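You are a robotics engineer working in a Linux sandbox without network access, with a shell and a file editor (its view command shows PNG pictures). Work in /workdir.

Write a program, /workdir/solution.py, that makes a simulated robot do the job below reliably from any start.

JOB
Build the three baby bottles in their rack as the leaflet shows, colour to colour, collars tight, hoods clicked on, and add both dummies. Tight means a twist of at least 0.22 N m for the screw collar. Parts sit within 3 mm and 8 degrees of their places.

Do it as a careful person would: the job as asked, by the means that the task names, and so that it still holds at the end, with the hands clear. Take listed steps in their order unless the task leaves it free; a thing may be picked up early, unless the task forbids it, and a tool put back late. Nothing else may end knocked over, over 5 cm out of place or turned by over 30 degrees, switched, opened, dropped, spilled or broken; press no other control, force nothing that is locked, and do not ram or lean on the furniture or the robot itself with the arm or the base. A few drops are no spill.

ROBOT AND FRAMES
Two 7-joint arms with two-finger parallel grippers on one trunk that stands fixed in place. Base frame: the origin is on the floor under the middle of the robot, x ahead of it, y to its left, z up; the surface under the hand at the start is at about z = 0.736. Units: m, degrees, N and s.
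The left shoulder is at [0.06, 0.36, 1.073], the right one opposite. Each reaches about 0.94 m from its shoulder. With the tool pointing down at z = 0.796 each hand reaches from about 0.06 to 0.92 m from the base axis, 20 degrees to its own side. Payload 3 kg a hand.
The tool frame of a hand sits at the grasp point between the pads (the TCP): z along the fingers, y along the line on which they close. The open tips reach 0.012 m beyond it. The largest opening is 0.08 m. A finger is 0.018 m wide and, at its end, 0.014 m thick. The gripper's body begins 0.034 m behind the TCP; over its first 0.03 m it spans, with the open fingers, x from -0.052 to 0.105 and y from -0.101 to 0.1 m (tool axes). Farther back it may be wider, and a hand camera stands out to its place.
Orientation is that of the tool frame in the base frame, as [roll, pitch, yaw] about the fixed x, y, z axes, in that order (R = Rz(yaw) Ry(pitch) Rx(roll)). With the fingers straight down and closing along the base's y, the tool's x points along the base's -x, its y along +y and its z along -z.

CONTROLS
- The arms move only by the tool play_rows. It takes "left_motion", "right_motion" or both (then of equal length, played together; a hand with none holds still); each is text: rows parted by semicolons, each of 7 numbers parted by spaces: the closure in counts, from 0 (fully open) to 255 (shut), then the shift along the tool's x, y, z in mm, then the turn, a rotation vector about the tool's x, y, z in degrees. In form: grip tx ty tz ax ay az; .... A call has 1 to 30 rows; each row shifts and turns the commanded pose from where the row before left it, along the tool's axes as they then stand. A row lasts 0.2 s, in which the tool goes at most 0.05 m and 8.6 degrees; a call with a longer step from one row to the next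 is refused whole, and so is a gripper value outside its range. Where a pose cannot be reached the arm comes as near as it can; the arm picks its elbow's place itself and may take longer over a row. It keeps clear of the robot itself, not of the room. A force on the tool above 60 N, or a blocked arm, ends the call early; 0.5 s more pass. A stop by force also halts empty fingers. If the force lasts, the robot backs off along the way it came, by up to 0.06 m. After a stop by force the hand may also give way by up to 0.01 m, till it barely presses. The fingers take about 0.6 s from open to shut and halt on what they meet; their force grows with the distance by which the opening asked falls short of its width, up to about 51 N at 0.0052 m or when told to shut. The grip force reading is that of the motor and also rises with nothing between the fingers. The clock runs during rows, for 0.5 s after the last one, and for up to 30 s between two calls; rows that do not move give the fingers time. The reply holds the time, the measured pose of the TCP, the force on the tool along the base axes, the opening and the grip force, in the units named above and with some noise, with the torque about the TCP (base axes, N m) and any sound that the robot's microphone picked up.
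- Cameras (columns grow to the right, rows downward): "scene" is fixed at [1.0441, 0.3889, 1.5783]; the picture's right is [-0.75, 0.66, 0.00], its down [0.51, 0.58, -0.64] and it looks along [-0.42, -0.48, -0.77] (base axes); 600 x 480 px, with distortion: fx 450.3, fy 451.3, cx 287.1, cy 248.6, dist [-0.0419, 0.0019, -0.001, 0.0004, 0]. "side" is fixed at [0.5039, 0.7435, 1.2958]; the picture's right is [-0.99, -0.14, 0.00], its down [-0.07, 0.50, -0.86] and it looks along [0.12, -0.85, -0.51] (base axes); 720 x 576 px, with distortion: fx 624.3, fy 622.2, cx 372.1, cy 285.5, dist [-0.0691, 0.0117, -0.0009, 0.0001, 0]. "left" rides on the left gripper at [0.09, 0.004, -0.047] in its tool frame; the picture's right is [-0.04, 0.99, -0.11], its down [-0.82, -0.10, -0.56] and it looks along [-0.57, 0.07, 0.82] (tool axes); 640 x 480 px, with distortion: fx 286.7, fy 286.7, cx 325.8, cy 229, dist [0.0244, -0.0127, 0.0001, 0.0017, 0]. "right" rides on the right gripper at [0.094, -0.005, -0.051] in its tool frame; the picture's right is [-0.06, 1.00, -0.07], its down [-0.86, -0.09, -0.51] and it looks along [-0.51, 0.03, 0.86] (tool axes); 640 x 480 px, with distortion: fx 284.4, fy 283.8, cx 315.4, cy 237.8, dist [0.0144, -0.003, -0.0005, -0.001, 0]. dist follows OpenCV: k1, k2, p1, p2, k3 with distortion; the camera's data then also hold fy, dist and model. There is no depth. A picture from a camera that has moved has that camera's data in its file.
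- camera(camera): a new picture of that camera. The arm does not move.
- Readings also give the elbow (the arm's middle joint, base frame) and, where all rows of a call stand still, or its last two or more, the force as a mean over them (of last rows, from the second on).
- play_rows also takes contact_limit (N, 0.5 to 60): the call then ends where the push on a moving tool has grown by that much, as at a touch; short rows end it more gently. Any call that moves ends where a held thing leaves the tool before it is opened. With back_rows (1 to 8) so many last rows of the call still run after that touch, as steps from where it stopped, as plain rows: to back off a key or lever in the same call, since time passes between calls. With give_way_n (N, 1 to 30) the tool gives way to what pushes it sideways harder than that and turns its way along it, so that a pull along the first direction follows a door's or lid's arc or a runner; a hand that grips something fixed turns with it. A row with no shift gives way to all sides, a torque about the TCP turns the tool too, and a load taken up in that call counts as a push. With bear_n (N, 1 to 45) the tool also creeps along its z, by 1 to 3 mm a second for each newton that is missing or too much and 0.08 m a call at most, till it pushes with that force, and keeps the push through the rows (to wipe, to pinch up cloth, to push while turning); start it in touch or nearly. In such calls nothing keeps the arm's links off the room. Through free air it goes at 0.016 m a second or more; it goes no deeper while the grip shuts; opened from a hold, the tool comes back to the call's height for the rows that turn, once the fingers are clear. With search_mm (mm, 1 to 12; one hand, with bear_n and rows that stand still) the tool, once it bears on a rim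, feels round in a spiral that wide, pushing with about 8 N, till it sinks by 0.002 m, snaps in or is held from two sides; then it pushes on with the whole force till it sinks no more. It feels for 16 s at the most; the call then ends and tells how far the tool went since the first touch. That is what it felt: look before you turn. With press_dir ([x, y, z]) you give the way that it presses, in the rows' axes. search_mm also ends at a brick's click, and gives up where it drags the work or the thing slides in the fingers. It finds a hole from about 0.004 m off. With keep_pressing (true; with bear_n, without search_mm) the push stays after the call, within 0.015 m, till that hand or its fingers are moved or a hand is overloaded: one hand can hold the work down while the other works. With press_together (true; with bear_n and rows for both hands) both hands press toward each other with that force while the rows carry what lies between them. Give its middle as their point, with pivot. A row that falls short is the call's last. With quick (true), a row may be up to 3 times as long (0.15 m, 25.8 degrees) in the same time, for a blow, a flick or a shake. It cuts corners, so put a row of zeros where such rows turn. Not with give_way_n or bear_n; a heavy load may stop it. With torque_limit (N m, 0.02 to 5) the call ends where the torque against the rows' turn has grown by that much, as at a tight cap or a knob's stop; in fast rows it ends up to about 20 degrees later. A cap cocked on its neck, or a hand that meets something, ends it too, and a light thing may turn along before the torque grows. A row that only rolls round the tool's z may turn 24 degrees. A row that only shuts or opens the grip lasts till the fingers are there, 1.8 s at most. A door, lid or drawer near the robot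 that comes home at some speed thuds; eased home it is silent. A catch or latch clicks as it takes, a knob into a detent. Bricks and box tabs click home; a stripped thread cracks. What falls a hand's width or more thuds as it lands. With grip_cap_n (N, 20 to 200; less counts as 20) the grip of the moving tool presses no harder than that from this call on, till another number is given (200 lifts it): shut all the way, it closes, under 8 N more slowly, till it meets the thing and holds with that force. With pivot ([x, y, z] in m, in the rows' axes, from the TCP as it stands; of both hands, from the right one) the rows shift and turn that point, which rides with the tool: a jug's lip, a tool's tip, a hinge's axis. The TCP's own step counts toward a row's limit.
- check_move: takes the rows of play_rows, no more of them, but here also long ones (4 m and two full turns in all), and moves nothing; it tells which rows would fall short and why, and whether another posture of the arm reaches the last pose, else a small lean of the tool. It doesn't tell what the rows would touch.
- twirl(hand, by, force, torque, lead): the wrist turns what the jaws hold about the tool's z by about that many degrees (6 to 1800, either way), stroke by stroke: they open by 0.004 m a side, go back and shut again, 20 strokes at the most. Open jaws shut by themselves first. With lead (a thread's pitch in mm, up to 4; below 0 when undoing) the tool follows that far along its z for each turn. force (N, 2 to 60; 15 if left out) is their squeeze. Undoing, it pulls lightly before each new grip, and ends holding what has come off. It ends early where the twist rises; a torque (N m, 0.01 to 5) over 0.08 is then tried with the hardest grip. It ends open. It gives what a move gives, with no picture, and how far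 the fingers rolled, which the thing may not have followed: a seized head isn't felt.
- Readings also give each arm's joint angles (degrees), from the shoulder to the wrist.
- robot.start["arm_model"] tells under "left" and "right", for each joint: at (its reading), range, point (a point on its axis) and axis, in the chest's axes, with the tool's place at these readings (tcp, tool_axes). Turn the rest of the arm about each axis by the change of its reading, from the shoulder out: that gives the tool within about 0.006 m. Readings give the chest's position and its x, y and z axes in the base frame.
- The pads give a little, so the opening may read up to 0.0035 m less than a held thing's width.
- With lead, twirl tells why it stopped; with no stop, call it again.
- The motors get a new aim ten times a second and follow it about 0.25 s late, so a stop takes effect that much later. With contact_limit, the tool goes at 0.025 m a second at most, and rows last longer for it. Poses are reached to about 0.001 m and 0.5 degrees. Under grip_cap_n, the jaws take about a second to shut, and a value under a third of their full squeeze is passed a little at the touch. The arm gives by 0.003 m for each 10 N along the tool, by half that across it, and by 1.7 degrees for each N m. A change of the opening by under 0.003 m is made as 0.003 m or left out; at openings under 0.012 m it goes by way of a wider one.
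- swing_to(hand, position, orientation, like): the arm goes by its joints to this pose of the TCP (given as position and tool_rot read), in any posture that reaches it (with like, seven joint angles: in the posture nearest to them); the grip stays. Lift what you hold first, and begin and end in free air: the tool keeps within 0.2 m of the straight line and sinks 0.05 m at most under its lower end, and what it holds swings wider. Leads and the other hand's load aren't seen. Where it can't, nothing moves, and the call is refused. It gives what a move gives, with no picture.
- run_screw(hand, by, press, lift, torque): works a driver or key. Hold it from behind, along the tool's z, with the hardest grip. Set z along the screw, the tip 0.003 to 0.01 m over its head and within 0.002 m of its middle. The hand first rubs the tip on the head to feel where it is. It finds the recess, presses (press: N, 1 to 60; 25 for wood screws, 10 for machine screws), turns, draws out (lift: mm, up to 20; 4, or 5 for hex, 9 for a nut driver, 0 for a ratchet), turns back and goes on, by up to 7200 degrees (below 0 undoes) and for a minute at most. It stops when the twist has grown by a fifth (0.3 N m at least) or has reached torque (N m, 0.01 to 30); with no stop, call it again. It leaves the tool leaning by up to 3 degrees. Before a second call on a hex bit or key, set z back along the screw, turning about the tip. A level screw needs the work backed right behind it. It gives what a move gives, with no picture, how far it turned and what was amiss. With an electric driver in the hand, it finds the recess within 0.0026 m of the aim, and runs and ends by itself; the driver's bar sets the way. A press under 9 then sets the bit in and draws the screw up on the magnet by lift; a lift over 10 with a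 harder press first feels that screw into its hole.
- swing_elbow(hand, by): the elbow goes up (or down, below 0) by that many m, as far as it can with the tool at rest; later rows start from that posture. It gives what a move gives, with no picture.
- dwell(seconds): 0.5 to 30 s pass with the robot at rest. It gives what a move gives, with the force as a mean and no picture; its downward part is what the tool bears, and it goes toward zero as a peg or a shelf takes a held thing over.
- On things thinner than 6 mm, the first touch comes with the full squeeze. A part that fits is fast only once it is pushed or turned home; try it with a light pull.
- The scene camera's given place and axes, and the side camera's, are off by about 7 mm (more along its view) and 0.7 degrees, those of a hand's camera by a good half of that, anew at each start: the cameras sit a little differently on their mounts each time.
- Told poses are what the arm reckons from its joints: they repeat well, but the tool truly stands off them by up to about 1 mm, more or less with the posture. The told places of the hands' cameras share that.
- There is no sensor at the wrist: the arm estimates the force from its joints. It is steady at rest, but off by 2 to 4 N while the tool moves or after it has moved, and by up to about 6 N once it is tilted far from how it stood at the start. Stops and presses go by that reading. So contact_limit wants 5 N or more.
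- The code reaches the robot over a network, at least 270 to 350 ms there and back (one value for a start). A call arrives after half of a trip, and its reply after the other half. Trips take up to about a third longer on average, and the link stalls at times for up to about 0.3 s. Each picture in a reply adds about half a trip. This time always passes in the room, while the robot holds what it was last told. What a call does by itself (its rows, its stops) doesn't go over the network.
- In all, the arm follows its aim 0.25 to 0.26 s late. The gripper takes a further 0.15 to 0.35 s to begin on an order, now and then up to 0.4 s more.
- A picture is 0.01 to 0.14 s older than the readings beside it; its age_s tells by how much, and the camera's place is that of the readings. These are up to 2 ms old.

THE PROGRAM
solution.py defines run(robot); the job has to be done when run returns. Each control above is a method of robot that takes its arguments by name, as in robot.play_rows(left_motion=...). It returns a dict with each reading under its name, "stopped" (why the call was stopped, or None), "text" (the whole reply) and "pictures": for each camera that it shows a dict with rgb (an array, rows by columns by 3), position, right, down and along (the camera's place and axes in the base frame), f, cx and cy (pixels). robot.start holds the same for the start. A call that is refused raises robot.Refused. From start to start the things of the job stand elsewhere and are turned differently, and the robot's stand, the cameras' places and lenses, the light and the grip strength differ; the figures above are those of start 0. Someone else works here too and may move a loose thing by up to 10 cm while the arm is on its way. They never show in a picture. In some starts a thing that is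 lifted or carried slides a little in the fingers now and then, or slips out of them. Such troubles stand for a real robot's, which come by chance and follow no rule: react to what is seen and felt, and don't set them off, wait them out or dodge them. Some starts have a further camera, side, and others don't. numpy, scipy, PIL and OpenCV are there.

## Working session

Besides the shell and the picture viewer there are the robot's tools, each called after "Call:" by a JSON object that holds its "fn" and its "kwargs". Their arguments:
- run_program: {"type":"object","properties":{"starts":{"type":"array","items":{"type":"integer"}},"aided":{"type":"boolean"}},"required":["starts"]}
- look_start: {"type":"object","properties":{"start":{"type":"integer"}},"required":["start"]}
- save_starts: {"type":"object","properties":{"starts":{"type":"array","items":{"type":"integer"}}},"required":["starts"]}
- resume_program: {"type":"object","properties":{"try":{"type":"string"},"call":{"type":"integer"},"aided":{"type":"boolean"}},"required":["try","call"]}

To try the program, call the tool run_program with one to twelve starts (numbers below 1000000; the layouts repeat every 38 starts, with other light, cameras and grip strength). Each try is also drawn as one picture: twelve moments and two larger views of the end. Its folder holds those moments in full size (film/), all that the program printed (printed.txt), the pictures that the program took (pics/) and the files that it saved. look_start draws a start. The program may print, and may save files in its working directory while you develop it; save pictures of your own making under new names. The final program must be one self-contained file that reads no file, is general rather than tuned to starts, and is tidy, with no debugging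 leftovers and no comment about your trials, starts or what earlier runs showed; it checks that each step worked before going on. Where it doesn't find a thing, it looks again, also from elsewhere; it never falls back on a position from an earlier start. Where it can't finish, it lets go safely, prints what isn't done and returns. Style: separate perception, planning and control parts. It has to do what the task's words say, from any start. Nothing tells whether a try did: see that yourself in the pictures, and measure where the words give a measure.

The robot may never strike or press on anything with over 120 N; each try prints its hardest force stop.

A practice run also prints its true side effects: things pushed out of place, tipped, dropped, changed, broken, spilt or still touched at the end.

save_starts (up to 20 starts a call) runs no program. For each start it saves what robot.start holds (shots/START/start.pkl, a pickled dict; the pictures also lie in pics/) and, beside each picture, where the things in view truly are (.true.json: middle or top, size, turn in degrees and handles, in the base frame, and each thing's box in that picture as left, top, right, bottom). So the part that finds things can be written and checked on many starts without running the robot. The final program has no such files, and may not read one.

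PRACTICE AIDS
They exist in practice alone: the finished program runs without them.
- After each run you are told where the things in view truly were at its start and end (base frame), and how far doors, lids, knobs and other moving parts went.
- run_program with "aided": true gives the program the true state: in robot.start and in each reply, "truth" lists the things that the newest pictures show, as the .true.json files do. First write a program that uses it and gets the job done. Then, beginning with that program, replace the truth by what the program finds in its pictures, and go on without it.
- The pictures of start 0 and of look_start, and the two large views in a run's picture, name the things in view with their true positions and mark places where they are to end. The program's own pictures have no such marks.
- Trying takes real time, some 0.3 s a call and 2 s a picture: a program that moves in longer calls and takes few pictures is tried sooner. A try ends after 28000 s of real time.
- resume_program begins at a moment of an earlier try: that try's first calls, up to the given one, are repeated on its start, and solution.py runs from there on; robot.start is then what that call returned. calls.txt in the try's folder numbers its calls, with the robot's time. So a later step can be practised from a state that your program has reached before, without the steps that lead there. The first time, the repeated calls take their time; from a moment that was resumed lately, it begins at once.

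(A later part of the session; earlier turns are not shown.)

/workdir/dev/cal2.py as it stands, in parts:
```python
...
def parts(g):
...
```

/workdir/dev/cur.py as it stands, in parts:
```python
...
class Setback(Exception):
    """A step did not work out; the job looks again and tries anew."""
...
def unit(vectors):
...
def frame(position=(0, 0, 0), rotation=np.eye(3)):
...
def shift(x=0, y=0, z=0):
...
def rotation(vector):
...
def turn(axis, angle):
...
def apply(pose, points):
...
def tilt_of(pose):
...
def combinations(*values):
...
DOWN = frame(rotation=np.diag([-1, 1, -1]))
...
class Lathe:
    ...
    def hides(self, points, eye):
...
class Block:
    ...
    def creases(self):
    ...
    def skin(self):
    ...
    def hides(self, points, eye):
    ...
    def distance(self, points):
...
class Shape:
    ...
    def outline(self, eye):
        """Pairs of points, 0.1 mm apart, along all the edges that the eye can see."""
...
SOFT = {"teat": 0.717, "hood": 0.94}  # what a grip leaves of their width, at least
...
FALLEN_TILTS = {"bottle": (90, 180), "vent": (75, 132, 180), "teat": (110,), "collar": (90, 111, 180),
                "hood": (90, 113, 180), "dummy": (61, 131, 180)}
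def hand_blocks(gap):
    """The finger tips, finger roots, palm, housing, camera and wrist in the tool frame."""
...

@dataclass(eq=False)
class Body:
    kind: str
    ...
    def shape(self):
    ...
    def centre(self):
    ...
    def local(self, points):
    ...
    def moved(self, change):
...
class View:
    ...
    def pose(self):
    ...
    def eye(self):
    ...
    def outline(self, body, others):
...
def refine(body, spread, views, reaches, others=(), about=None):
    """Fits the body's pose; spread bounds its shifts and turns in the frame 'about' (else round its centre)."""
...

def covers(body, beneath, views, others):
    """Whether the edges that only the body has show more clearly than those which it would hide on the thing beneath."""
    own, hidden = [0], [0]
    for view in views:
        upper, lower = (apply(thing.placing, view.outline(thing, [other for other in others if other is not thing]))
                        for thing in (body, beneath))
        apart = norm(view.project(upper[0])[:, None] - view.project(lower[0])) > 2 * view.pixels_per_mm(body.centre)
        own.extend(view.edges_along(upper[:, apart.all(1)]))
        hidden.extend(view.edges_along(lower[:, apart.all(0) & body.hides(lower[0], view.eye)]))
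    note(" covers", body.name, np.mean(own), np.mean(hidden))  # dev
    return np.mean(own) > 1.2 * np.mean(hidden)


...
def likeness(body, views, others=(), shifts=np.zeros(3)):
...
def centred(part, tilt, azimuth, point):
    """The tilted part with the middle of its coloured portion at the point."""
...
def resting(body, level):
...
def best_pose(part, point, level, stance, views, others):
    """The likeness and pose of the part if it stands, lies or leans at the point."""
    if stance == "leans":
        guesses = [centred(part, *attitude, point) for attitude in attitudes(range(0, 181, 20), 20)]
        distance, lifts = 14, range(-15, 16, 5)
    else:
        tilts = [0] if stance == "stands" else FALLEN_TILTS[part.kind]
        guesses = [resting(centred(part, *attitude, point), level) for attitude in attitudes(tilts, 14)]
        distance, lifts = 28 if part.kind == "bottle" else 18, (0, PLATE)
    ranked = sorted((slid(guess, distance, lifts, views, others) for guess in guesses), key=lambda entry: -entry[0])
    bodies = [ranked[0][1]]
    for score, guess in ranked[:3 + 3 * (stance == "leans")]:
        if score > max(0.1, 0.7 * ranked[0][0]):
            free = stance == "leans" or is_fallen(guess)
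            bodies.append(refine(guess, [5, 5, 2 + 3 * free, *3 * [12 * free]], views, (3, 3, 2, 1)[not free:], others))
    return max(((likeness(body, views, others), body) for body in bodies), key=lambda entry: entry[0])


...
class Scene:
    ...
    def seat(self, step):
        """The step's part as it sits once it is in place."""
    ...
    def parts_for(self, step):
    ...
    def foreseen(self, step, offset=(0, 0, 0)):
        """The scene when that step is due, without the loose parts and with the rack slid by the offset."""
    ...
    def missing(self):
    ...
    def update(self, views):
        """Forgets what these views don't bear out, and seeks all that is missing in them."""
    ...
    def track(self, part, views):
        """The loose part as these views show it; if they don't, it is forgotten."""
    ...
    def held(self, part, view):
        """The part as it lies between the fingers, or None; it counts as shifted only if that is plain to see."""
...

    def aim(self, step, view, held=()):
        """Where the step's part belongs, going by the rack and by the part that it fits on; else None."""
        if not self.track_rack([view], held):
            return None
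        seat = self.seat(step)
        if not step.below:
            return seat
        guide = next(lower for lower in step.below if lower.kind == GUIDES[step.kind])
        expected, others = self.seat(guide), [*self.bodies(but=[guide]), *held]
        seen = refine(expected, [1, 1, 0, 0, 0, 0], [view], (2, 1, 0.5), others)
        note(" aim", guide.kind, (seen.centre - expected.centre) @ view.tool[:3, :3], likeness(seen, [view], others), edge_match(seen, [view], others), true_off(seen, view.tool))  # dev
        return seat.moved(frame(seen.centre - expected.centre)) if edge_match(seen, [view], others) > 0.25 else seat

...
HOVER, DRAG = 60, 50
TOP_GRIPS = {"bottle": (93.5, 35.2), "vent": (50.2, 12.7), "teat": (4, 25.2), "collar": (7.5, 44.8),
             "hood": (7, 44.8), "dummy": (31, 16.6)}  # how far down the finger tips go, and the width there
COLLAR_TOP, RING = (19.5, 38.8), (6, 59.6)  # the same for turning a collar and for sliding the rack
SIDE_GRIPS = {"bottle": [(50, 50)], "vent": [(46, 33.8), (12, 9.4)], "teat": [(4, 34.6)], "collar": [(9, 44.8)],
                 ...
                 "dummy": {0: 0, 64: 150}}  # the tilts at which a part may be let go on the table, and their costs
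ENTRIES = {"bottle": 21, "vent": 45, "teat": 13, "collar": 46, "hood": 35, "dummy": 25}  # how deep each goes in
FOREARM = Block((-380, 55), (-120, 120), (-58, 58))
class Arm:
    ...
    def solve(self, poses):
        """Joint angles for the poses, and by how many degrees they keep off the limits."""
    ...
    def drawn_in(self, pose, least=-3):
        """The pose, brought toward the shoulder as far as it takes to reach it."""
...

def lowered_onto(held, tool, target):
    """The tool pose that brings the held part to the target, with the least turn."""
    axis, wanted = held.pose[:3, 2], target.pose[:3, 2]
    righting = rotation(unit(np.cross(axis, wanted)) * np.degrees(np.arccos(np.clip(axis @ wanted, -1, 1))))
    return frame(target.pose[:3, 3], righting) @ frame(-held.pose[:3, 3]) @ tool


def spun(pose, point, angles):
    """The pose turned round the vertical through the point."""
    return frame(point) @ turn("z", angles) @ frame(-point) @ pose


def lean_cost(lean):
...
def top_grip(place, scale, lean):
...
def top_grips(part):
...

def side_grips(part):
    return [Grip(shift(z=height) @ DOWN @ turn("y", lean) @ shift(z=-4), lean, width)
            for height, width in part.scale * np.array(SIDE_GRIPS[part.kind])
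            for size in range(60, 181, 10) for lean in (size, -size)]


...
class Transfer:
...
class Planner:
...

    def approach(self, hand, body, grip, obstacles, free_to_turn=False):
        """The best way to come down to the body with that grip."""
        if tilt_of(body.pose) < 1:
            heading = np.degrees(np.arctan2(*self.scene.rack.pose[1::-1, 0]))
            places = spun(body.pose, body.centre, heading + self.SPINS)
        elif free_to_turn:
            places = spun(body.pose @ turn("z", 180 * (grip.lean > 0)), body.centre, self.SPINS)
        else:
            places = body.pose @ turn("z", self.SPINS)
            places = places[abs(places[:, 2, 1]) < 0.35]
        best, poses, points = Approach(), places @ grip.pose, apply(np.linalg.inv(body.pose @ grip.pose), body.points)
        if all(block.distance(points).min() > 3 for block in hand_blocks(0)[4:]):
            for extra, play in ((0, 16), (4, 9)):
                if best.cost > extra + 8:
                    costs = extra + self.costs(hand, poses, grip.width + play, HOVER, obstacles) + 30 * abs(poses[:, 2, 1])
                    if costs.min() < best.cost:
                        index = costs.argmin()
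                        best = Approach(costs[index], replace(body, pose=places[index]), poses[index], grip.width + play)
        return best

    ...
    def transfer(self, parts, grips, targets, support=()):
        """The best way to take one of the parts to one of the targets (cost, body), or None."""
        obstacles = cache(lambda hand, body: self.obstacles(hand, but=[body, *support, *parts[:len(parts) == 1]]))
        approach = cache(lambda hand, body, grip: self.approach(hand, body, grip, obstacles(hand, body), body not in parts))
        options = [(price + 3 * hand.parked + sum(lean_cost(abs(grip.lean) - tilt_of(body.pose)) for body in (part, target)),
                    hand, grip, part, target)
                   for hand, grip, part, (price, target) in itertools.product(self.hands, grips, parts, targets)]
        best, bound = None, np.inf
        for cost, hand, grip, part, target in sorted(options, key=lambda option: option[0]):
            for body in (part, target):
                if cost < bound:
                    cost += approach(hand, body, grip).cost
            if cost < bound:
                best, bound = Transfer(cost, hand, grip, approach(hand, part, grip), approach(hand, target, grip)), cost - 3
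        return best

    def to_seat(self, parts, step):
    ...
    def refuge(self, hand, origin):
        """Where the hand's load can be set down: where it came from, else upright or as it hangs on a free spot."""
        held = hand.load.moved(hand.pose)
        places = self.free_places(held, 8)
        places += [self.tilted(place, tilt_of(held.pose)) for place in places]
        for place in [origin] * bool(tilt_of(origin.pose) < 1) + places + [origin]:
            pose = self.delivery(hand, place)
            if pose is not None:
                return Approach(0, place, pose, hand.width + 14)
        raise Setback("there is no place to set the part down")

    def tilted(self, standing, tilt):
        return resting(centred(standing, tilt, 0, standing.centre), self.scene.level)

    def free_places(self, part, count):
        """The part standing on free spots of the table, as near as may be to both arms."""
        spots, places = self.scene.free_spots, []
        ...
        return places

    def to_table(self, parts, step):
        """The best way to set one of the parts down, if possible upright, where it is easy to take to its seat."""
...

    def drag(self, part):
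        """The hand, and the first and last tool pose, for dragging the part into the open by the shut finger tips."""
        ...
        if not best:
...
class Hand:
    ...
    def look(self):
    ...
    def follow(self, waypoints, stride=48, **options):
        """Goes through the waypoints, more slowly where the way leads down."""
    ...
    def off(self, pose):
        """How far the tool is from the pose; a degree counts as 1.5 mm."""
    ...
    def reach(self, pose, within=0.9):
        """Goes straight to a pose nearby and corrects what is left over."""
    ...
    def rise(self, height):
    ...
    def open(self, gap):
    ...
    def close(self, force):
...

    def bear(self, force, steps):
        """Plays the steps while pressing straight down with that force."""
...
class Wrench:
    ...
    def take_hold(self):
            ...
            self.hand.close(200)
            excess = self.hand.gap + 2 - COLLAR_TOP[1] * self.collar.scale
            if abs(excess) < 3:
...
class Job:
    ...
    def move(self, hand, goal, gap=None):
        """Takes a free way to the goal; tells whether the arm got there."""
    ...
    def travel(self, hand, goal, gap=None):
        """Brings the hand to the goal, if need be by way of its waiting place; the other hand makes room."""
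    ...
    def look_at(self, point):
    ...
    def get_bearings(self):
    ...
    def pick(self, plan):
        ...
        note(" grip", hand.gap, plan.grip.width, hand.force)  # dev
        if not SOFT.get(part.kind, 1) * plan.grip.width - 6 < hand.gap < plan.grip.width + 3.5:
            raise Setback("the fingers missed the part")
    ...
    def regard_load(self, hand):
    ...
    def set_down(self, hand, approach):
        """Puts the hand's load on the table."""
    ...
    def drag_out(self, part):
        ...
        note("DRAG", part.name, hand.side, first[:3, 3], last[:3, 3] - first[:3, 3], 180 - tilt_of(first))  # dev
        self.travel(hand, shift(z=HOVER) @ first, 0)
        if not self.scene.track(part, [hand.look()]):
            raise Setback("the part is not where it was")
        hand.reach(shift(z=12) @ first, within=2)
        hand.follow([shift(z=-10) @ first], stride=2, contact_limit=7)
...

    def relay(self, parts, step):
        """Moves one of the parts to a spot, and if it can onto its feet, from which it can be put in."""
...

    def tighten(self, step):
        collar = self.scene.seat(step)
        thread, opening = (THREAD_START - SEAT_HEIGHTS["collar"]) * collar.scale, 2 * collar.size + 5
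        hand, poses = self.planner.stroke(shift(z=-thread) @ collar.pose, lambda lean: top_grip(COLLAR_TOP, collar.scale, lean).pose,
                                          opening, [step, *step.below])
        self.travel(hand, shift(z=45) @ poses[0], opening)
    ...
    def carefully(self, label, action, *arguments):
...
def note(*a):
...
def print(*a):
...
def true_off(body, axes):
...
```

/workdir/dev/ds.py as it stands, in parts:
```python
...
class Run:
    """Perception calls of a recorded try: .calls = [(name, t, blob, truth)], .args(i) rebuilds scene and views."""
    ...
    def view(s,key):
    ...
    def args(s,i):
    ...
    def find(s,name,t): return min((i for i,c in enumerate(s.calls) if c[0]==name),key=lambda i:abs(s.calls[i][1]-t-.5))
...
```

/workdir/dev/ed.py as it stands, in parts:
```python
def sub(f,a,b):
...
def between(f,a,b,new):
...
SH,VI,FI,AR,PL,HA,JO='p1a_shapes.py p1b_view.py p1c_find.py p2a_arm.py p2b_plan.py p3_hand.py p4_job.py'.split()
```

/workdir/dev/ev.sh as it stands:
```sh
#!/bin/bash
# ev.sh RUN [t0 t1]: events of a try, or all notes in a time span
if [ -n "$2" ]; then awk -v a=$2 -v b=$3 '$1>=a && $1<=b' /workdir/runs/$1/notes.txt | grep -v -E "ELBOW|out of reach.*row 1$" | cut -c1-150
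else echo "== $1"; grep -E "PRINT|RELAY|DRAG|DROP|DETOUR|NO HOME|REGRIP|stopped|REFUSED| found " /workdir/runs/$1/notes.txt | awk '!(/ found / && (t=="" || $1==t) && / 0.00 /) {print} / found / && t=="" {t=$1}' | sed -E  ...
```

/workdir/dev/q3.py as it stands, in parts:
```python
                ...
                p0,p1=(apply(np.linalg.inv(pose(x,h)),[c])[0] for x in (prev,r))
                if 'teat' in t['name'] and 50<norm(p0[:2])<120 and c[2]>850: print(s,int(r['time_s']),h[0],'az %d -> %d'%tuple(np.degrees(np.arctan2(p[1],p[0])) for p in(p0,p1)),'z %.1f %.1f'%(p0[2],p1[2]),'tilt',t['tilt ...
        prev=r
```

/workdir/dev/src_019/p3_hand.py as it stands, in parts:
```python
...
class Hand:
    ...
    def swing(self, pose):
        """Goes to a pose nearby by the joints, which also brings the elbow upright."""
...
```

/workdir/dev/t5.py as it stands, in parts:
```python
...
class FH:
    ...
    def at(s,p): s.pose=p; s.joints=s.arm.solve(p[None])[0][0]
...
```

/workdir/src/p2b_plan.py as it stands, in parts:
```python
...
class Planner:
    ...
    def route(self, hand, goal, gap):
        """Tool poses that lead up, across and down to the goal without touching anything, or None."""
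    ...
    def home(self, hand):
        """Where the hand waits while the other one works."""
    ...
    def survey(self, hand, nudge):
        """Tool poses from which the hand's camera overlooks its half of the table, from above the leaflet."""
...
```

```bash
cd /workdir/dev; cp -r ../src src_024; cat ed.py; cat > e30.py <<'E'
from ed import *
between(AR,'COLLAR_TOP, RING =','ENTRIES =','''CROWN_GRIPS = {**TOP_GRIPS, "teat": (26, 11.8), "collar": (19.5, 38.8), "hood": (23, 43)}  # leave the lower half free
RING = (6, 59.6)  # the same for sliding the rack
SIDE_GRIPS = {"bottle": [(45, 50), (10, 50)], "vent": [(46, 33.8), (12, 9.4)], "teat": [(4, 34.6)], "collar": [(6, 44.8)],
              "hood": [(8, 44.8)], "dummy": [(27, 41), (7, 13.2)]}  # heights and widths for taking a fallen part
''')
sub(HA,'COLLAR_TOP[1]','CROWN_GRIPS["collar"][1]')
sub(JO,'top_grip(COLLAR_TOP, collar.scale, lean).pose,\n                                          opening,','crown_grip(collar, lean).pose,\n                                          opening,')
between(PL,'def lowered_onto','def spun','''def swing(axis, wanted):
    """The least turn that brings one direction to the other."""
    return rotation(unit(np.cross(axis, wanted)) * np.degrees(np.arccos(np.clip(axis @ wanted, -1, 1))))


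def lowered_onto(held, tool, target):
    """The tool pose that brings the held part to the target, with the least turn."""
    return frame(target.pose[:3, 3], swing(held.pose[:3, 2], target.pose[:3, 2])) @ frame(-held.pose[:3, 3]) @ tool


''')
sub(PL,'def side_grips(part):','''def crown_grip(part, lean=0):
    return top_grip(CROWN_GRIPS[part.kind], part.scale, lean)


def side_grips(part):''')
sub(PL,'''@dataclass
class Approach:''','''def hand_points(gap):
    return np.vstack([points for block in hand_blocks(gap) for points in (block.creases[:, 0], block.skin[:, :3])])


def takeovers(load, gap):
    """Tool poses in a hand's frame, and their costs, at which the other hand can take the load by its crown."""
    crown = crown_grip(load)
    poses = load.pose @ turn("z", np.arange(0, 360, 15)) @ crown.pose
    points = apply(np.linalg.inv(poses), np.vstack([hand_points(gap), hand_points(gap + 10)]))
    room = np.min([block.distance(points).min(1) for play in (-3, 12) for block in hand_blocks(crown.width + play)], 0)
    return poses[room > 3.5], 150 / room[room > 3.5].clip(max=15)


@dataclass
class Approach:''')
sub(PL,'def approach(self, hand, body, grip, obstacles, free_to_turn=False):','def approach(self, hand, body, grip, obstacles):')
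sub(PL,'''        elif free_to_turn:
            places = spun(body.pose @ turn("z", 180 * (grip.lean > 0)), body.centre, self.SPINS)
''','')
between(PL,'        obstacles = cache(lambda hand, body: self.obstacles(hand, but=[body, *support','        options = [(price + 3','''        gone = [*support, *parts[:len(parts) == 1]]
        obstacles = cache(lambda hand, body: self.obstacles(hand, but=[body] if body in parts else gone))
        approach = cache(lambda hand, body, grip: self.approach(hand, body, grip, obstacles(hand, body)))
''')
between(PL,'''        held = hand.load.moved(hand.pose)
        places = self.free_places(held, 8)''','        for place in [origin]','''        hanging = hand.load.moved(frame(rotation=swing(hand.pose[:3, 2], DOWN[:3, 2])) @ hand.pose)
        places = self.free_places(hanging, 8)
        places += [resting(hanging.moved(frame(place.centre - hanging.centre)), self.scene.level) for place in places]
''')
between(PL,'    def tilted(self','    def free_places','')
between(PL,'    def to_table(self','    def drag(self','''    def way_stations(self, part, step):
        """The part standing on free spots, each with the cost of taking it on to its seat."""
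        later = Planner(self.scene.foreseen(step), self.hands)
        plans = {place: later.to_seat([place], later.scene.steps[self.scene.steps.index(step)])
                 for place in self.free_places(part, 4)}
        return [(plan.cost, place) for place, plan in plans.items() if plan]

    def handover(self, part, targets):
        """Two transfers, or None: one hand picks up the fallen part, the other takes it over and stands it on a target."""
        best, bound, crown = None, np.inf, crown_grip(part)
        for giver, taker in itertools.permutations(self.hands):
            obstacles = self.obstacles(taker, but=[part])
            places = [(price, self.approach(taker, target, crown, obstacles)) for price, target in targets]
            price, place = min(places, key=lambda option: option[0] + option[1].cost, default=(0, Approach()))
            obstacles = self.obstacles(giver, but=[part])
            for grip in sorted(side_grips(part), key=lambda grip: lean_cost(abs(grip.lean) - tilt_of(part.pose))):
                cost = price + place.cost + lean_cost(abs(grip.lean) - tilt_of(part.pose))
                if cost + 10 < bound and cost + 10 + (pick := self.approach(giver, part, grip, obstacles)).cost < bound:
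                    cost += pick.cost + min(takeovers(replace(part, pose=np.linalg.inv(grip.pose)), grip.width)[1], default=np.inf)
                    if cost < bound:
                        best, bound = (Transfer(cost, giver, grip, pick, None), Transfer(cost, taker, crown, None, place)), cost
        return best

    def meeting(self, giver, taker):
        """The tool poses of both hands for passing the load from one to the other in mid-air."""
        x, y, height, yaw, lean, roll = combinations((420, 520), (-70, 0, 70), (230, 330), (-25, 0, 25), (0, 30, 60, 85),
                                                     range(0, 360, 30))
        given = (shift(x, y, self.scene.level + height) @ turn("z", 90 * giver.sign + yaw) @ turn("y", lean)
                 @ DOWN @ turn("z", roll))
        relative, prices = takeovers(giver.load, giver.gap)
        pointing = given[:, :3, :3] @ -giver.load.pose[:3, 2]
        given = given[(pointing[:, 2] < 0.2) & (giver.sign * pointing[:, 1] > abs(pointing[:, 0]) - 0.05)]
        costs = self.costs(giver, given, 80, 0, self.obstacles(giver))
        good = [index for index in np.argsort(costs)[:60] if costs[index] < np.inf]
        taken = (given[good, None] @ relative).reshape(-1, 4, 4)
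        if len(taken):
            costs = (costs[good, None] + prices).ravel() + np.max(
                [self.costs(taker, taken @ shift(z=-back), 80, 0, self.obstacles(taker)) for back in (0, HOVER)], 0)
        if not len(taken) or costs.min() == np.inf:
            raise Setback("the other hand can't take the part over")
        return given[good[costs.argmin() // len(relative)]], taken[costs.argmin()]

''')
between(JO,'    def relay(self','    def tighten(self','''    def hand_over(self, giver, taker):
        """Passes the load from one hand to the other, which takes it by its crown."""
        self.regard_load(giver)
        (given, taken), crown = self.planner.meeting(giver, taker), crown_grip(giver.load)
        note(" meet", given[:3, 3], given[:3, 2], taken[:3, 2], giver.arm.solve(given[None])[0], taker.arm.solve(taken[None])[0])  # dev
        self.travel(giver, given)
        giver.reach(given)
        if not self.move(taker, taken @ shift(z=-HOVER), crown.width + 12):
            raise Setback("the arm does not get there")
        note(" met", giver.joints, taker.joints)  # dev
        expected = giver.load.moved(giver.pose)
        taken = lowered_onto(expected, taken, self.scene.offered(expected, [giver.look(), taker.look()]))
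        taker.reach(taken @ shift(z=-25))
        if taker.follow([taken], stride=3, contact_limit=9) or taker.off(taken) < 3:
            taker.close(22)
        note(" taken", taker.off(taken), taker.gap, crown.width, taker.force, giver.force, giver.gap)  # dev
        if taker.grips(giver.load, crown.width):
            load = replace(giver.load, pose=np.linalg.inv(taker.pose) @ taken @ np.linalg.inv(crown.pose))
            taker.load, taker.width = load, crown.width
        free = giver if taker.load else taker
        free.open(free.gap + 14)
        free.follow([free.pose @ shift(z=-HOVER)], stride=8)
        if not taker.load:
            raise Setback("the other hand missed the part")

    def relay(self, parts, step):
        """Stands one of the parts on a spot from which it can be put in, or else drags it into the open."""
        targets = self.planner.way_stations(parts[0], step)
        if plan := self.planner.transfer(parts, top_grips(parts[0]), targets):
            note("RELAY", step.kind, plan.hand.side, plan.cost, plan.grip.lean, plan.place.body.centre)  # dev
            self.pick(plan)
        elif plans := self.planner.handover(parts[0], targets):
            note("HANDOVER", step.kind, plans[0].hand.side, plans[0].cost, plans[0].grip.lean, tilt_of(parts[0].pose))  # dev
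            self.pick(plans[0])
            self.hand_over(plans[0].hand, (plan := plans[1]).hand)
        else:
            return self.drag_out(parts[0])
        self.set_down(plan.hand, plan.place)

''')
sub(JO,'        if not SOFT.get(part.kind, 1) * plan.grip.width - 6 < hand.gap < plan.grip.width + 3.5:','        if not hand.grips(part, plan.grip.width):')
sub(HA,'    def bear(self','''    def grips(self, part, width):
        return self.closure == 255 and max(3, SOFT.get(part.kind, 1) * width - 6) < self.gap < width + 3.5

    def bear(self''')
sub(FI,'    def aim(self','''    def offered(self, part, views):
        """The part that one hand holds out to the other, as both see it."""
        seen = refine(part, [2, 2, 2, 4, 4, 4], views, (4, 2, 1, 0.5))
        note(" offered", seen.centre - part.centre, np.degrees(seen.pose[:3, 2] - part.pose[:3, 2]), likeness(seen, views), true_off(seen, np.eye(4)))  # dev
        return seen if likeness(seen, views) > likeness(part, views) + 0.03 else part

    def aim(self''')
sub(JO,'''        self.travel(hand, shift(z=HOVER) @ first, 0)
        if not self.scene.track(part, [hand.look()]):
            raise Setback("the part is not where it was")
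''','''        self.travel(hand, shift(z=HOVER) @ first, 60)
        if not self.scene.track(part, [hand.look()]):
            raise Setback("the part is not where it was")
        hand.open(0)
''')
sub(FI,'''    return max(((likeness(body, views, others), body) for body in bodies), key=lambda entry: entry[0])
''','''    return max(((likeness(body, views, others) * min(1, 2.2 * exposure(body, views, others)), body) for body in bodies),
               key=lambda entry: entry[0])
''')
sub(VI,'def covers(body','''def exposure(body, views, others):
    """The share of the body's outline that nothing hides."""
    return np.mean([view.outline(body, others).size / body.shape.outline(body.local(view.eye)).size for view in views])


def covers(body''')
E
python3 e30.py; grep -n "swing" ../src/*.py | grep -v "swing_" ; cat build.py; cat t5.py | head -40
```

```text
def sub(f,a,b):
    f='/workdir/src/'+f; s=open(f).read(); assert s.count(a)==1,(f,a,s.count(a)); open(f,'w').write(s.replace(a,b))
def between(f,a,b,new):
    f='/workdir/src/'+f; s=open(f).read(); i=s.index(a); j=s.index(b,i) if b else len(s); open(f,'w').write(s[:i]+new+s[j:])
SH,VI,FI,AR,PL,HA,JO='p1a_shapes.py p1b_view.py p1c_find.py p2a_arm.py p2b_plan.py p3_hand.py p4_job.py'.split()
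../src/p1c_find.py:282:        others, swing = self.bodies(), 8 * is_fallen(part)
../src/p1c_find.py:283:        seen = refine(part, [5, 5, 1, swing, swing, swing], views, (4, 2, 1, 0.5), others)
../src/p1c_find.py:297:            for sag, swing in guesses if best < 0.45 else ():
../src/p1c_find.py:298:                guess = part.moved(pads @ turn("y", swing) @ np.linalg.inv(pads) @ shift(z=-sag))
../src/p2a_arm.py:30:        self.low[3], self.low[5] = 42, 14  # a straight elbow or wrist makes the arm swing about
../src/p2b_plan.py:3:def line(start, end, stride, swing):
../src/p2b_plan.py:6:    count = int(max(norm(step[:3]) / stride, norm(step[3:]) / swing)) + 1
../src/p2b_plan.py:20:def swing(axis, wanted):
../src/p2b_plan.py:27:    return frame(target.pose[:3, 3], swing(held.pose[:3, 2], target.pose[:3, 2])) @ frame(-held.pose[:3, 3]) @ tool
../src/p2b_plan.py:202:        hanging = hand.load.moved(frame(rotation=swing(hand.pose[:3, 2], DOWN[:3, 2])) @ hand.pose)
import glob,sys,re
src=''.join(open(f).read() for f in sorted(glob.glob('/workdir/src/p*.py')))
if len(sys.argv)>1 and sys.argv[1]=='final': src=''.join(l for l in src.splitlines(True) if not l.rstrip().endswith('# dev'))
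else: src+=open('/workdir/dev/devtail.py').read()+''.join(open(f).read() for f in sys.argv[1:])
compile(src,'solution.py','exec'); open('/workdir/solution.py','w').write(src); print(len(src.splitlines()),'lines')
from ds import *
from multiprocessing import Pool
class FH:
    def __init__(s,st,side,cam):
        s.side=side; s.sign=1 if side=='left' else -1; s.arm=Arm(st,side); s.camera=cam; s.parked=True; s.load=None; s.gap=80
    def at(s,p): s.pose=p; s.joints=s.arm.solve(p[None])[0][0]
def one(d):
    st,cams,V,T=load(d); V=V[2:]; t0=time.time(); sc=Scene(500*(st['left_position'][1]+st['right_position'][1])); out=[d[-7:]]
    sc.find_rack([v for v in V if v.tag=='survey']); sc.take_stock(V); t1=time.time()
    out+=['missing',[p.name for p in sc.missing()],[(p.name,round(tilt_of(p.pose))) for p in sc.loose if tilt_of(p.pose)>1],[(t['kind'],t['tilt']) for t in T if t['tilt']>2],'err %.1f'%max(min([norm(p.centre-t['c']) for p in sc.loose if p.kind==t['kind']]) for t in T if t['kind']!='rack' and t['tilt']<3)]
    H=[FH(st,s,cams[s]) for s in cams]; pickle.dump((sc,H),open(d+'/scene.pkl','wb')); pl=Planner(sc,H)
    for h in H: h.at(pl.home(h))
    for s in sc.steps:
        p=pl.transfer([p for p in sc.loose if p.name==sc.seat(s).name],s)
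        if p:
            out.append('%s%s%d/%d'%(s.kind[0],p.hand.side[0].upper(),round(180-tilt_of(p.place)),p.cost))
            try:
                pl.route(p.hand,shift(z=HOVER)@p.pick,p.opening); p.hand.at(shift(z=HOVER)@p.pick); sc.loose.remove(p.part); p.hand.load=p.part.moved(np.linalg.inv(p.pick)); p.hand.gap=p.width
                pl.route(p.hand,shift(z=ENTRIES[s.kind]*p.part.scale+20)@p.place,p.width)
            except Setback: out.append('NOROUTE')
            p.hand.load=None; p.hand.at(pl.home(p.hand))
        else: out.append(s.kind+' NONE')
        s.placed=True
        if s.kind=='collar':
            h,P=pl.stroke(s,lambda l:top_grip(sc.seat(s),l)[0],55); out.append('(%s%d x%d)'%(h.side[0],round(180-tilt_of(P[0])),len(P)))
        s.done=True
    return ' '.join(map(str,out))+' t %.0f %.0f'%(t1-t0,time.time()-t1)
if __name__=='__main__':
    for r in Pool(2).imap(one,DIRS): print(r)
```

```bash
cd /workdir/dev; sed -i -E 's/def swing\(axis/def least_turn(axis/; s/swing\(held\.pose/least_turn(held.pose/; s/rotation=swing\(/rotation=least_turn(/' ../src/p2b_plan.py
cat > x_topple.py <<'E'

# ---- dev only: topple parts and stand them up again ----
def _topple(job, step, rng):
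    parts = [p for p in job.scene.parts_for(step) if tilt_of(p.pose) < 1]
    plan = job.planner.to_seat(parts, step)
    if not plan: return
    job.pick(plan); hand = plan.hand
    place = job.planner.free_places(hand.load, 6)[rng.integers(6)]
    poses = frame(place.centre + [0, 0, 110]) @ turn("z", np.arange(0, 360, 15)) @ DOWN @ turn("y", rng.uniform(45, 65))
    ok = np.flatnonzero(job.planner.costs(hand, poses, 80, 30, job.planner.obstacles(hand)) < 12)
    job.travel(hand, poses[rng.choice(ok)] if len(ok) else hand.arm.drawn_in(frame(place.centre + [0, 0, 150]) @ DOWN))
    note('DROP', hand.load.name, hand.pose[:3, 3])
    hand.open(80); hand.rise(40)
    job.scene.update(job.look_at(place.centre))
    if job.scene.missing(): job.scene.update(job.survey(0))
def _work(job):
    job.get_bearings(); rng = np.random.default_rng(int(job.scene.rack.centre[0]))
    for i in _ORDER:
        step = job.scene.steps[i]
        job.carefully('topple', _topple, job, step, rng)
        for _ in range(3):
            fallen = [p for p in job.scene.parts_for(step) if tilt_of(p.pose) > 1]
            if fallen: job.carefully(step.label, job.relay, fallen, step)
        print(step.kind, 'MISSING' * bool(job.scene.missing()), [round(tilt_of(p.pose)) for p in job.scene.parts_for(step)])
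    for s in job.scene.steps: s.done = True
_ORDER = (12, 9, 6, 3, 15, 0, 10, 13, 7)
Job.work = _work
E
python3 build.py x_topple.py; sed -i 's/PRINT|RELAY/PRINT|HANDOVER|RELAY/' ev.sh
cat > h2.py <<'E'
from ds import *
from t5 import FH
R=Run('024_start3'); i=R.find('take_stock',0); a,k=R.args(i+1); sc=a[0]
H=[FH(R.st,s,R.cams[s]) for s in ('left','right')]; pl=Planner(sc,H)
for h in H: h.at(pl.home(h))
rng=np.random.default_rng(0)
for idx in (0,3,6,9,12,15):
    step=sc.steps[idx]; part=sc.parts_for(step)[0]; t0=time.time(); targets=pl.way_stations(part,step); print(step.kind,[(round(c),p.centre.round()) for c,p in targets],time.time()-t0)
    for tilt in FALLEN_TILTS[step.kind]:
      for rep in range(3):
        pls=pl.free_places(part,14); spot=pls[rng.integers(len(pls))].centre
        f=resting(centred(part,tilt,rng.uniform(0,360),spot),sc.level); t0=time.time()
        ps=pl.handover(f,targets)
        if not ps: print('  ',tilt,spot,'NONE'); continue
        g,t=ps[0].hand,ps[1].hand; g.load=replace(f,pose=np.linalg.inv(ps[0].grip.pose)); g.gap=ps[0].grip.width; t1=time.time()
        try:
            G,T=pl.meeting(g,t); g.at(shift(z=60)@ps[0].pick.pose); r1=pl.route(g,G,g.gap); g.at(G); r2=pl.route(t,T@shift(z=-60),60)
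            print('  ',tilt,spot[:2].round(),g.side,'cost %d lean %d'%(ps[0].cost,ps[0].grip.lean),G[:3,3].round(),g.joints.round().astype(int),t.arm.solve(T[None])[0][0].round().astype(int),bool(r1),bool(r2),'%.1f %.1f'%(t1-t0,time.time()-t1))
        except Setback as e: print('  ',tilt,ps[0].grip.lean,e)
        g.load=None; g.gap=80; g.at(pl.home(g))
E
export OMP_NUM_THREADS=1 OPENBLAS_NUM_THREADS=1; python3 h2.py
```

```text
2100 lines
bottle [(3, array([ 540., -130.,  790.])), (3, array([600., -90., 790.])), (3, array([ 600., -170.,  790.])), (5, array([ 520., -290.,  790.]))] 0.445723295211792
   90 [ 500. -550.] right cost 18 lean 100 [420. -70. 970.] [ 13  14   0 137  77  92  29] [ 48  -8   0 134   7  40 -36] True True 1.9 1.4
   90 [ 680. -270.] right cost 15 lean -90 [420.  70. 970.] [ 50   9   0 123   0  48 -10] [  5  22   0 128  68 102  -2] True True 1.4 1.4
   90 [600. -90.] right cost 14 lean 90 [420. -70. 970.] [ 13  14   0 137  77  92  29] [ 49  -2   0 123   2  54 -32] True True 1.7 1.2
   180 [ 540. -130.] left cost 13 lean 180 [520.   0. 970.] [ 21  18   0 131 106  75 -30] [  7  21   0 134  98  92 -36] True True 0.5 1.4
   180 [ 500. -470.] right cost 16 lean -170 [ 520.   70. 1070.] [ 24  21   0 110  86  87 -41] [  1  -5   0 152 106  86 -29] True True 1.1 1.5
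   180 [ 680. -270.] right cost 13 lean 180 [520.   0. 970.] [ 21  18   0 131 106  75 -30] [  7  21   0 134  98  92 -36] True True 0.9 1.5
vent [(3, array([ 540., -130.,  769.])), (4, array([600., -90., 769.])), (3, array([ 600., -170.,  769.])), (6, array([ 520., -290.,  769.]))] 0.4986083507537842
   75 [ 500.   -470.    768.95] NONE
   75 [ 540.   -410.    768.95] NONE
   75 [640.   230.   768.95] NONE
   132 [780. 330.] left cost 23 lean -130 [ 520.  -70. 1070.] [ 42   4   0 123  25  27 -42] [  3  25   0 114  79 112 -34] True True 2.0 1.6
   132 [ 500. -550.] right cost 17 lean -120 [ 420.   70. 1070.] [ 47  -6   0 132  35  36 -39] [  4   8   0 134  75 106 -24] True True 3.0 1.4
   132 [ 600. -170.] right cost 15 lean 140 [ 520.  -70. 1070.] [ 15   6   0 120  60  80  84] [ 26   3   0 134 111  64 -24] True True 1.5 1.4
   180 [600. -90.] right cost 13 lean -180 [520.   0. 970.] [ 21  18   0 131 106  75 -30] [ 13  21   0 133 103  89 -35] True True 1.2 1.5
   180 [560. 310.] left cost 16 lean -170 [ 520.  -70. 1070.] [ 24  21   0 110  86  87 -41] [  8  -3   0 149 112  82 -29] True True 1.1 1.5
   180 [ 540. -130.] left cost 13 lean -180 [520.   0. 970.] [ 21  18   0 131 106  75 -30] [ 13  21   0 133 103  89 -35] True True 0.8 1.5
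teat [(3, array([ 540., -130.,  757.])), (5, array([600., -90., 757.])), (3, array([ 600., -170.,  757.])), (8, array([ 520., -290.,  757.]))] 0.582805871963501
   110 [600. -90.] right cost 20 lean 110 [ 420.  -70. 1070.] [ 12   1   0 138  77  95  40] [ 49 -12   0 136  13  33 -26] True True 1.9 1.2
   110 [ 520. -290.] left cost 34 lean -100 [520. -70. 970.] [ 43  20   0 107   0  53 -12] [  6  41   0 102  72 115 -55] True True 1.6 1.5
   110 [ 500. -470.] right cost 18 lean -100 [ 520.   70. 1070.] [ 43  14   0 100   0  66 -12] [  5  30   0 106  75 118 -47] True True 1.6 1.6
collar [(3, array([ 540., -110.,  752.])), (3, array([540., -30., 752.])), (3, array([ 600., -150.,  752.])), (3, array([ 540., -190.,  752.]))] 0.40611767768859863
   90 [700. 270.] left cost 55 lean -90 [ 520.  -70. 1070.] [ 43  14   0 100   0  66 -12] [   7   25    0  108   70  110 -136] True True 2.5 1.0
   90 [780. 330.] left cost 37 lean -110 [ 520.  -70. 1070.] [ 39   6   0 117  35  42 -44] [  7  18   0 114  71 101 -31] True True 3.6 1.3
   90 [700. 270.] left cost 61 lean 110 [ 420.   70. 1070.] [ 12   1   0 138  77  95  40] [ 49 -11   0 136  13  32 -71] True True 1.6 1.1
   111 [ 680. -270.] right cost 21 lean -110 [ 520.   70. 1070.] [ 39   6   0 117  35  42 -44] [  7  18   0 114  71 101 -31] True True 1.8 1.3
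   111 [ 500. -470.] right cost 23 lean 140 [ 520.  -70. 1070.] [ 15   6   0 120  60  80  84] [ 29   5   0 132 113  62 -25] True True 2.1 1.3
   111 [580. 490.] left cost 28 lean 140 [ 520.   70. 1070.] [ 15   6   0 120  60  80  84] [ 29   5   0 132 113  62 -25] True True 2.6 1.3
   180 [560. 310.] left cost 20 lean -170 [520. -70. 970.] [ 24  31   0 109  86  86 -50] [ 10  14   0 145 115  86  19] True True 1.5 1.5
   180 [640. 230.] left cost 16 lean -180 [ 520.   70. 1070.] [ 13   2   0 136  96  78 -48] [ 25  11   0 129 113  79  36] True True 0.9 1.4
   180 [820. -10.] right cost 28 lean -160 [520.  70. 970.] [ 24  31   0 109  86  86 -50] [  7  18   0 138 103  89  22] True True 1.9 1.4
hood [(5, array([ 540., -130.,  758.])), (7, array([600., -90., 758.])), (5, array([ 600., -170.,  758.])), (10, array([ 520., -290.,  758.]))] 0.7319118976593018
   90 [ 500. -470.] right cost 40 lean -110 [ 420.   70. 1070.] [ 47  -6   0 132  35  36 -39] [  9   3   0 134  71  98  -5] True True 3.7 1.3
   90 [ 580.   -470.    757.89] NONE
   90 [ 680. -270.] right cost 37 lean -90 [ 520.   70. 1070.] [ 43  14   0 100   0  66 -12] [   7   25    0  107   70  111 -136] True True 3.3 1.1
   113 [560. 310.] left cost 32 lean -110 [ 420.  -70. 1070.] [ 47  -6   0 132  35  36 -39] [  9   3   0 134  71  98  -5] True True 2.0 1.3
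   113 [ 500. -550.] right cost 25 lean 140 [ 520.  -70. 1070.] [ 15   6   0 120  60  80  84] [ 29   5   0 132 113  62 -25] True True 2.8 1.2
   113 [ 540. -130.] left cost 20 lean -120 [ 520.  -70. 1070.] [ 39   6   0 117  35  42 -44] [  5  20   0 116  77 106 -33] True True 1.2 1.2
   180 [600. -90.] right cost 15 lean 180 [ 520.  -70. 1070.] [ 13   2   0 136  96  78 -48] [ 25  11   0 130 113  79  36] True True 1.1 1.4
   180 [560. 310.] left cost 20 lean -170 [520. -70. 970.] [ 24  31   0 109  86  86 -50] [ 10  14   0 145 115  86  19] True True 1.2 1.5
   180 [ 520. -290.] right cost 18 lean -170 [520.  70. 970.] [ 24  31   0 109  86  86 -50] [ 10  14   0 145 115  86  19] True True 1.5 1.5
dummy [(38, array([ 540., -130.,  760.])), (38, array([ 620., -150.,  760.])), (37, array([ 680., -190.,  760.])), (36, array([ 520., -290.,  760.]))] 10.14082646369934
   61 [580.   490.   760.36] NONE
   61 [560.   310.   760.36] NONE
   61 [780.   330.   760.36] NONE
   131 [ 500. -550.] right cost 54 lean -120 [ 520.   70. 1070.] [ 39   6   0 117  35  42 -44] [  5  21   0 115  77 107 -33] True True 2.4 1.4
   131 [ 680. -270.] right cost 50 lean -130 [ 520.   70. 1070.] [ 42   4   0 123  25  27 -42] [  4  24   0 116  81 111 -49] True True 1.7 1.5
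   131 [640. 230.] left cost 53 lean -130 [ 520.  -70. 1070.] [ 42   4   0 123  25  27 -42] [  4  24   0 116  81 111 -49] True True 1.9 1.5
   180 [ 500. -470.] right cost 51 lean -170 [ 520.   70. 1070.] [ 24  21   0 110  86  87 -41] [ 10  -3   0 148 113  81 -29] True True 3.0 1.4
   180 [ 500. -470.] right cost 51 lean -170 [ 520.   70. 1070.] [ 24  21   0 110  86  87 -41] [ 10  -3   0 148 113  81 -29] True True 2.9 1.6
   180 [780. 330.] left cost 49 lean 180 [520.  70. 970.] [ 12  15   0 135  98  80 -30] [ 23  24   0 128 113  84 -34] True True 1.1 1.5
```

```bash
cd /workdir/dev; python3 - <<'E'
from ed import *
sub(PL,'@ turn("y", lean) @ shift(z=-4), lean, width)','@ turn("y", lean) @ shift(z=min(-4, width / 2 - 13.5)), lean, width)')
E
python3 build.py x_topple.py
```

```text
2100 lines
```

Call:
{"fn": "run_program", "kwargs": {"starts": [3,5,9], "aided": true}}

```text
start 3: the program ran to its end; ended at 1687 s after 564 calls; force stops 0; side effects: baby hood blue on the floor; baby collar green on the floor; picture: runs/025_start3/film.png
truly, at the start (base frame, m): bottle rack middle [0.702, 0.053, 0.757], turned -103.0 degrees; baby bottle middle [0.928, 0.254, 0.791], turned 110.0 degrees; air vent middle [0.573, 0.065, 0.769], turned -150.0 degrees; bottle teat middle [0.562, 0.223, 0.758], turned -151.0 degrees; baby bottle middle [0.65, 0.361, 0.791], turned -136.0 degrees; air vent middle [0.47, -0.225, 0.769], turned 78.0 degrees; bottle teat middle [0.75, 0.206, 0.758], turned 58.0 degrees; baby bottle middle [0.851, 0.136, 0.791], turned 112.0 degrees; air vent middle [0.693, -0.516, 0.769], turned -157.0 degrees; bottle teat middle [0.57, -0.341, 0.758], turned -46.0 degrees; baby dummy middle [0.682, -0.186, 0.76], turned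 -124.0 degrees; baby dummy middle [0.807, -0.112, 0.76], turned -91.0 degrees; screw collar middle [0.523, -0.018, 0.752], turned -110.0 degrees; bottle hood middle [0.617, -0.467, 0.759], turned 86.0 degrees; screw collar middle [0.59, -0.253, 0.752], turned -111.0 degrees; bottle hood middle [0.842, 0.07, 0.759], turned 20.0 degrees
truly, at the end (base frame, m): 
hood MISSING []
collar MISSING [0]
teat MISSING [0, 0, 0]
vent MISSING [0, 0, 0]
dummy MISSING [0, 0]
bottle MISSING [91]
collar MISSING []
hood MISSING [0]
teat MISSING [0, 0, 0]
All three bottles are built and both dummies are in.
setbacks 2 twists

start 5: the program ran to its end; ended at 1574 s after 587 calls; force stops 0; side effects: baby collar blue on the floor; picture: runs/025_start5/film.png
truly, at the start (base frame, m): bottle rack middle [0.592, 0.127, 0.756], turned -173.0 degrees; baby bottle middle [0.64, 0.313, 0.789], turned -166.0 degrees; air vent middle [0.703, -0.434, 0.768], turned -155.0 degrees; bottle teat middle [0.407, 0.224, 0.757], turned -97.0 degrees; baby bottle middle [0.477, 0.3, 0.789], turned 156.0 degrees; air vent middle [0.446, -0.065, 0.768], turned -104.0 degrees; bottle teat middle [0.331, 0.282, 0.757], turned 3.0 degrees; baby bottle middle [0.506, 0.464, 0.789], turned -34.0 degrees; air vent middle [0.629, -0.058, 0.768], turned -148.0 degrees; bottle teat middle [0.537, 0.373, 0.757], turned -141.0 degrees; baby dummy middle [0.649, 0.008, 0.759], turned -166.0 degrees; baby dummy middle [0.81, -0.215, 0.759], turned 18.0 degrees; screw collar middle [0.914, -0.202, 0.751], turned 76.0 degrees; bottle hood middle [0.513, -0.226, 0.758], turned 149.0 degrees; screw collar middle [0.623, -0.275, 0.751], turned -149.0 degrees; bottle hood middle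 [0.751, 0.02, 0.758], turned -130.0 degrees
truly, at the end (base frame, m): bottle rack middle [0.592, 0.127, 0.756], turned -173.0 degrees; baby bottle middle [0.422, 0.016, 0.789], turned 46.0 degrees; air vent middle [0.4, 0.097, 0.768], turned -82.0 degrees; bottle teat middle [0.38, 0.197, 0.757], turned -130.0 degrees; baby bottle middle [0.477, 0.3, 0.789], turned 156.0 degrees; air vent middle [0.446, -0.065, 0.768], turned -104.0 degrees; bottle teat middle [0.331, 0.282, 0.757], turned 3.0 degrees; baby bottle middle [0.506, 0.464, 0.789], turned -34.0 degrees; air vent middle [0.629, -0.058, 0.768], turned -148.0 degrees; bottle teat middle [0.537, 0.373, 0.757], turned -141.0 degrees; baby dummy middle [0.649, 0.008, 0.759], turned -166.0 degrees; baby dummy middle [0.481, -0.144, 0.759], turned -33.0 degrees; screw collar middle [0.686, 0.101, 0.011], turned -139.0 degrees; bottle hood middle [0.48, -0.243, 0.758], turned -7.0 degrees; screw collar middle [0.601, -0.323, 0.751], turned 25.0 degrees; bottle hood middle [0.72, -0.023, 0.758], turned -117.0 degrees
hood  [0]
collar MISSING []
teat MISSING [0, 0, 0]
vent MISSING [0, 0, 0]
dummy  [0, 0]
bottle  [0]
collar  [0]
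hood MISSING [0]
teat MISSING [0, 0, 0]
All three bottles are built and both dummies are in.
setbacks 2 twists

start 9: the program ran to its end; ended at 1588 s after 546 calls; force stops 0; side effects: baby vent0 on the floor; baby hood blue on the floor; baby vent2 on the floor; baby dummy1 on the floor; picture: runs/025_start9/film.png
truly, at the start (base frame, m): bottle rack middle [0.598, 0.054, 0.766], turned -95.0 degrees; baby bottle middle [0.635, 0.43, 0.799], turned -35.0 degrees; air vent middle [0.586, -0.328, 0.778], turned -177.0 degrees; bottle teat middle [0.644, 0.312, 0.767], turned -136.0 degrees; baby bottle middle [0.719, 0.181, 0.799], turned 164.0 degrees; air vent middle [0.697, -0.46, 0.778], turned -6.0 degrees; bottle teat middle [0.855, 0.4, 0.767], turned -118.0 degrees; baby bottle middle [0.537, 0.277, 0.799], turned -104.0 degrees; air vent middle [0.745, 0.024, 0.778], turned -36.0 degrees; bottle teat middle [0.398, 0.389, 0.767], turned 137.0 degrees; baby dummy middle [0.852, -0.339, 0.769], turned -178.0 degrees; baby dummy middle [0.719, -0.285, 0.774], turned 94.0 degrees; screw collar middle [0.482, -0.027, 0.761], turned 87.0 degrees; bottle hood middle [0.644, -0.319, 0.768], turned 177.0 degrees; screw collar middle [0.514, -0.12, 0.761], turned -51.0 degrees; bottle hood middle [0.629, -0.107, 0.768], turned 87.0 degrees
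truly, at the end (base frame, m): bottle rack middle [0.598, 0.054, 0.766], turned -95.0 degrees; baby bottle middle [0.461, -0.007, 0.799], turned 115.0 degrees; air vent middle [0.136, -0.66, 0.021], turned 9.0 degrees; bottle teat middle [0.724, -0.236, 0.771], turned -11.0 degrees; baby bottle middle [0.719, 0.181, 0.799], turned 164.0 degrees; air vent middle [0.697, -0.46, 0.778], turned -6.0 degrees; bottle teat middle [0.855, 0.4, 0.767], turned -118.0 degrees; baby bottle middle [0.537, 0.277, 0.799], turned -104.0 degrees; air vent middle [0.405, 0.144, 0.021], turned -78.0 degrees; bottle teat middle [0.4, 0.39, 0.767], turned 137.0 degrees; baby dummy middle [0.852, -0.339, 0.769], turned -178.0 degrees; baby dummy middle [0.306, 0.578, 0.027], turned 45.0 degrees; screw collar middle [0.418, 0.23, 0.761], turned -158.0 degrees; bottle hood middle [0.588, -0.721, 0.029], turned 106.0 degrees; screw collar middle [0.501, 0.194, 0.761], turned -151.0 degrees; bottle hood middle [0.479, -0.105, 0.768], turned 111.0 degrees
hood MISSING []
collar MISSING [0]
teat MISSING [0, 0, 0]
vent MISSING [0, 0]
dummy MISSING [0]
bottle MISSING [0]
collar MISSING [0]
hood MISSING [0]
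teat MISSING [0, 0, 0]
All three bottles are built and both dummies are in.
setbacks 1 twists
```

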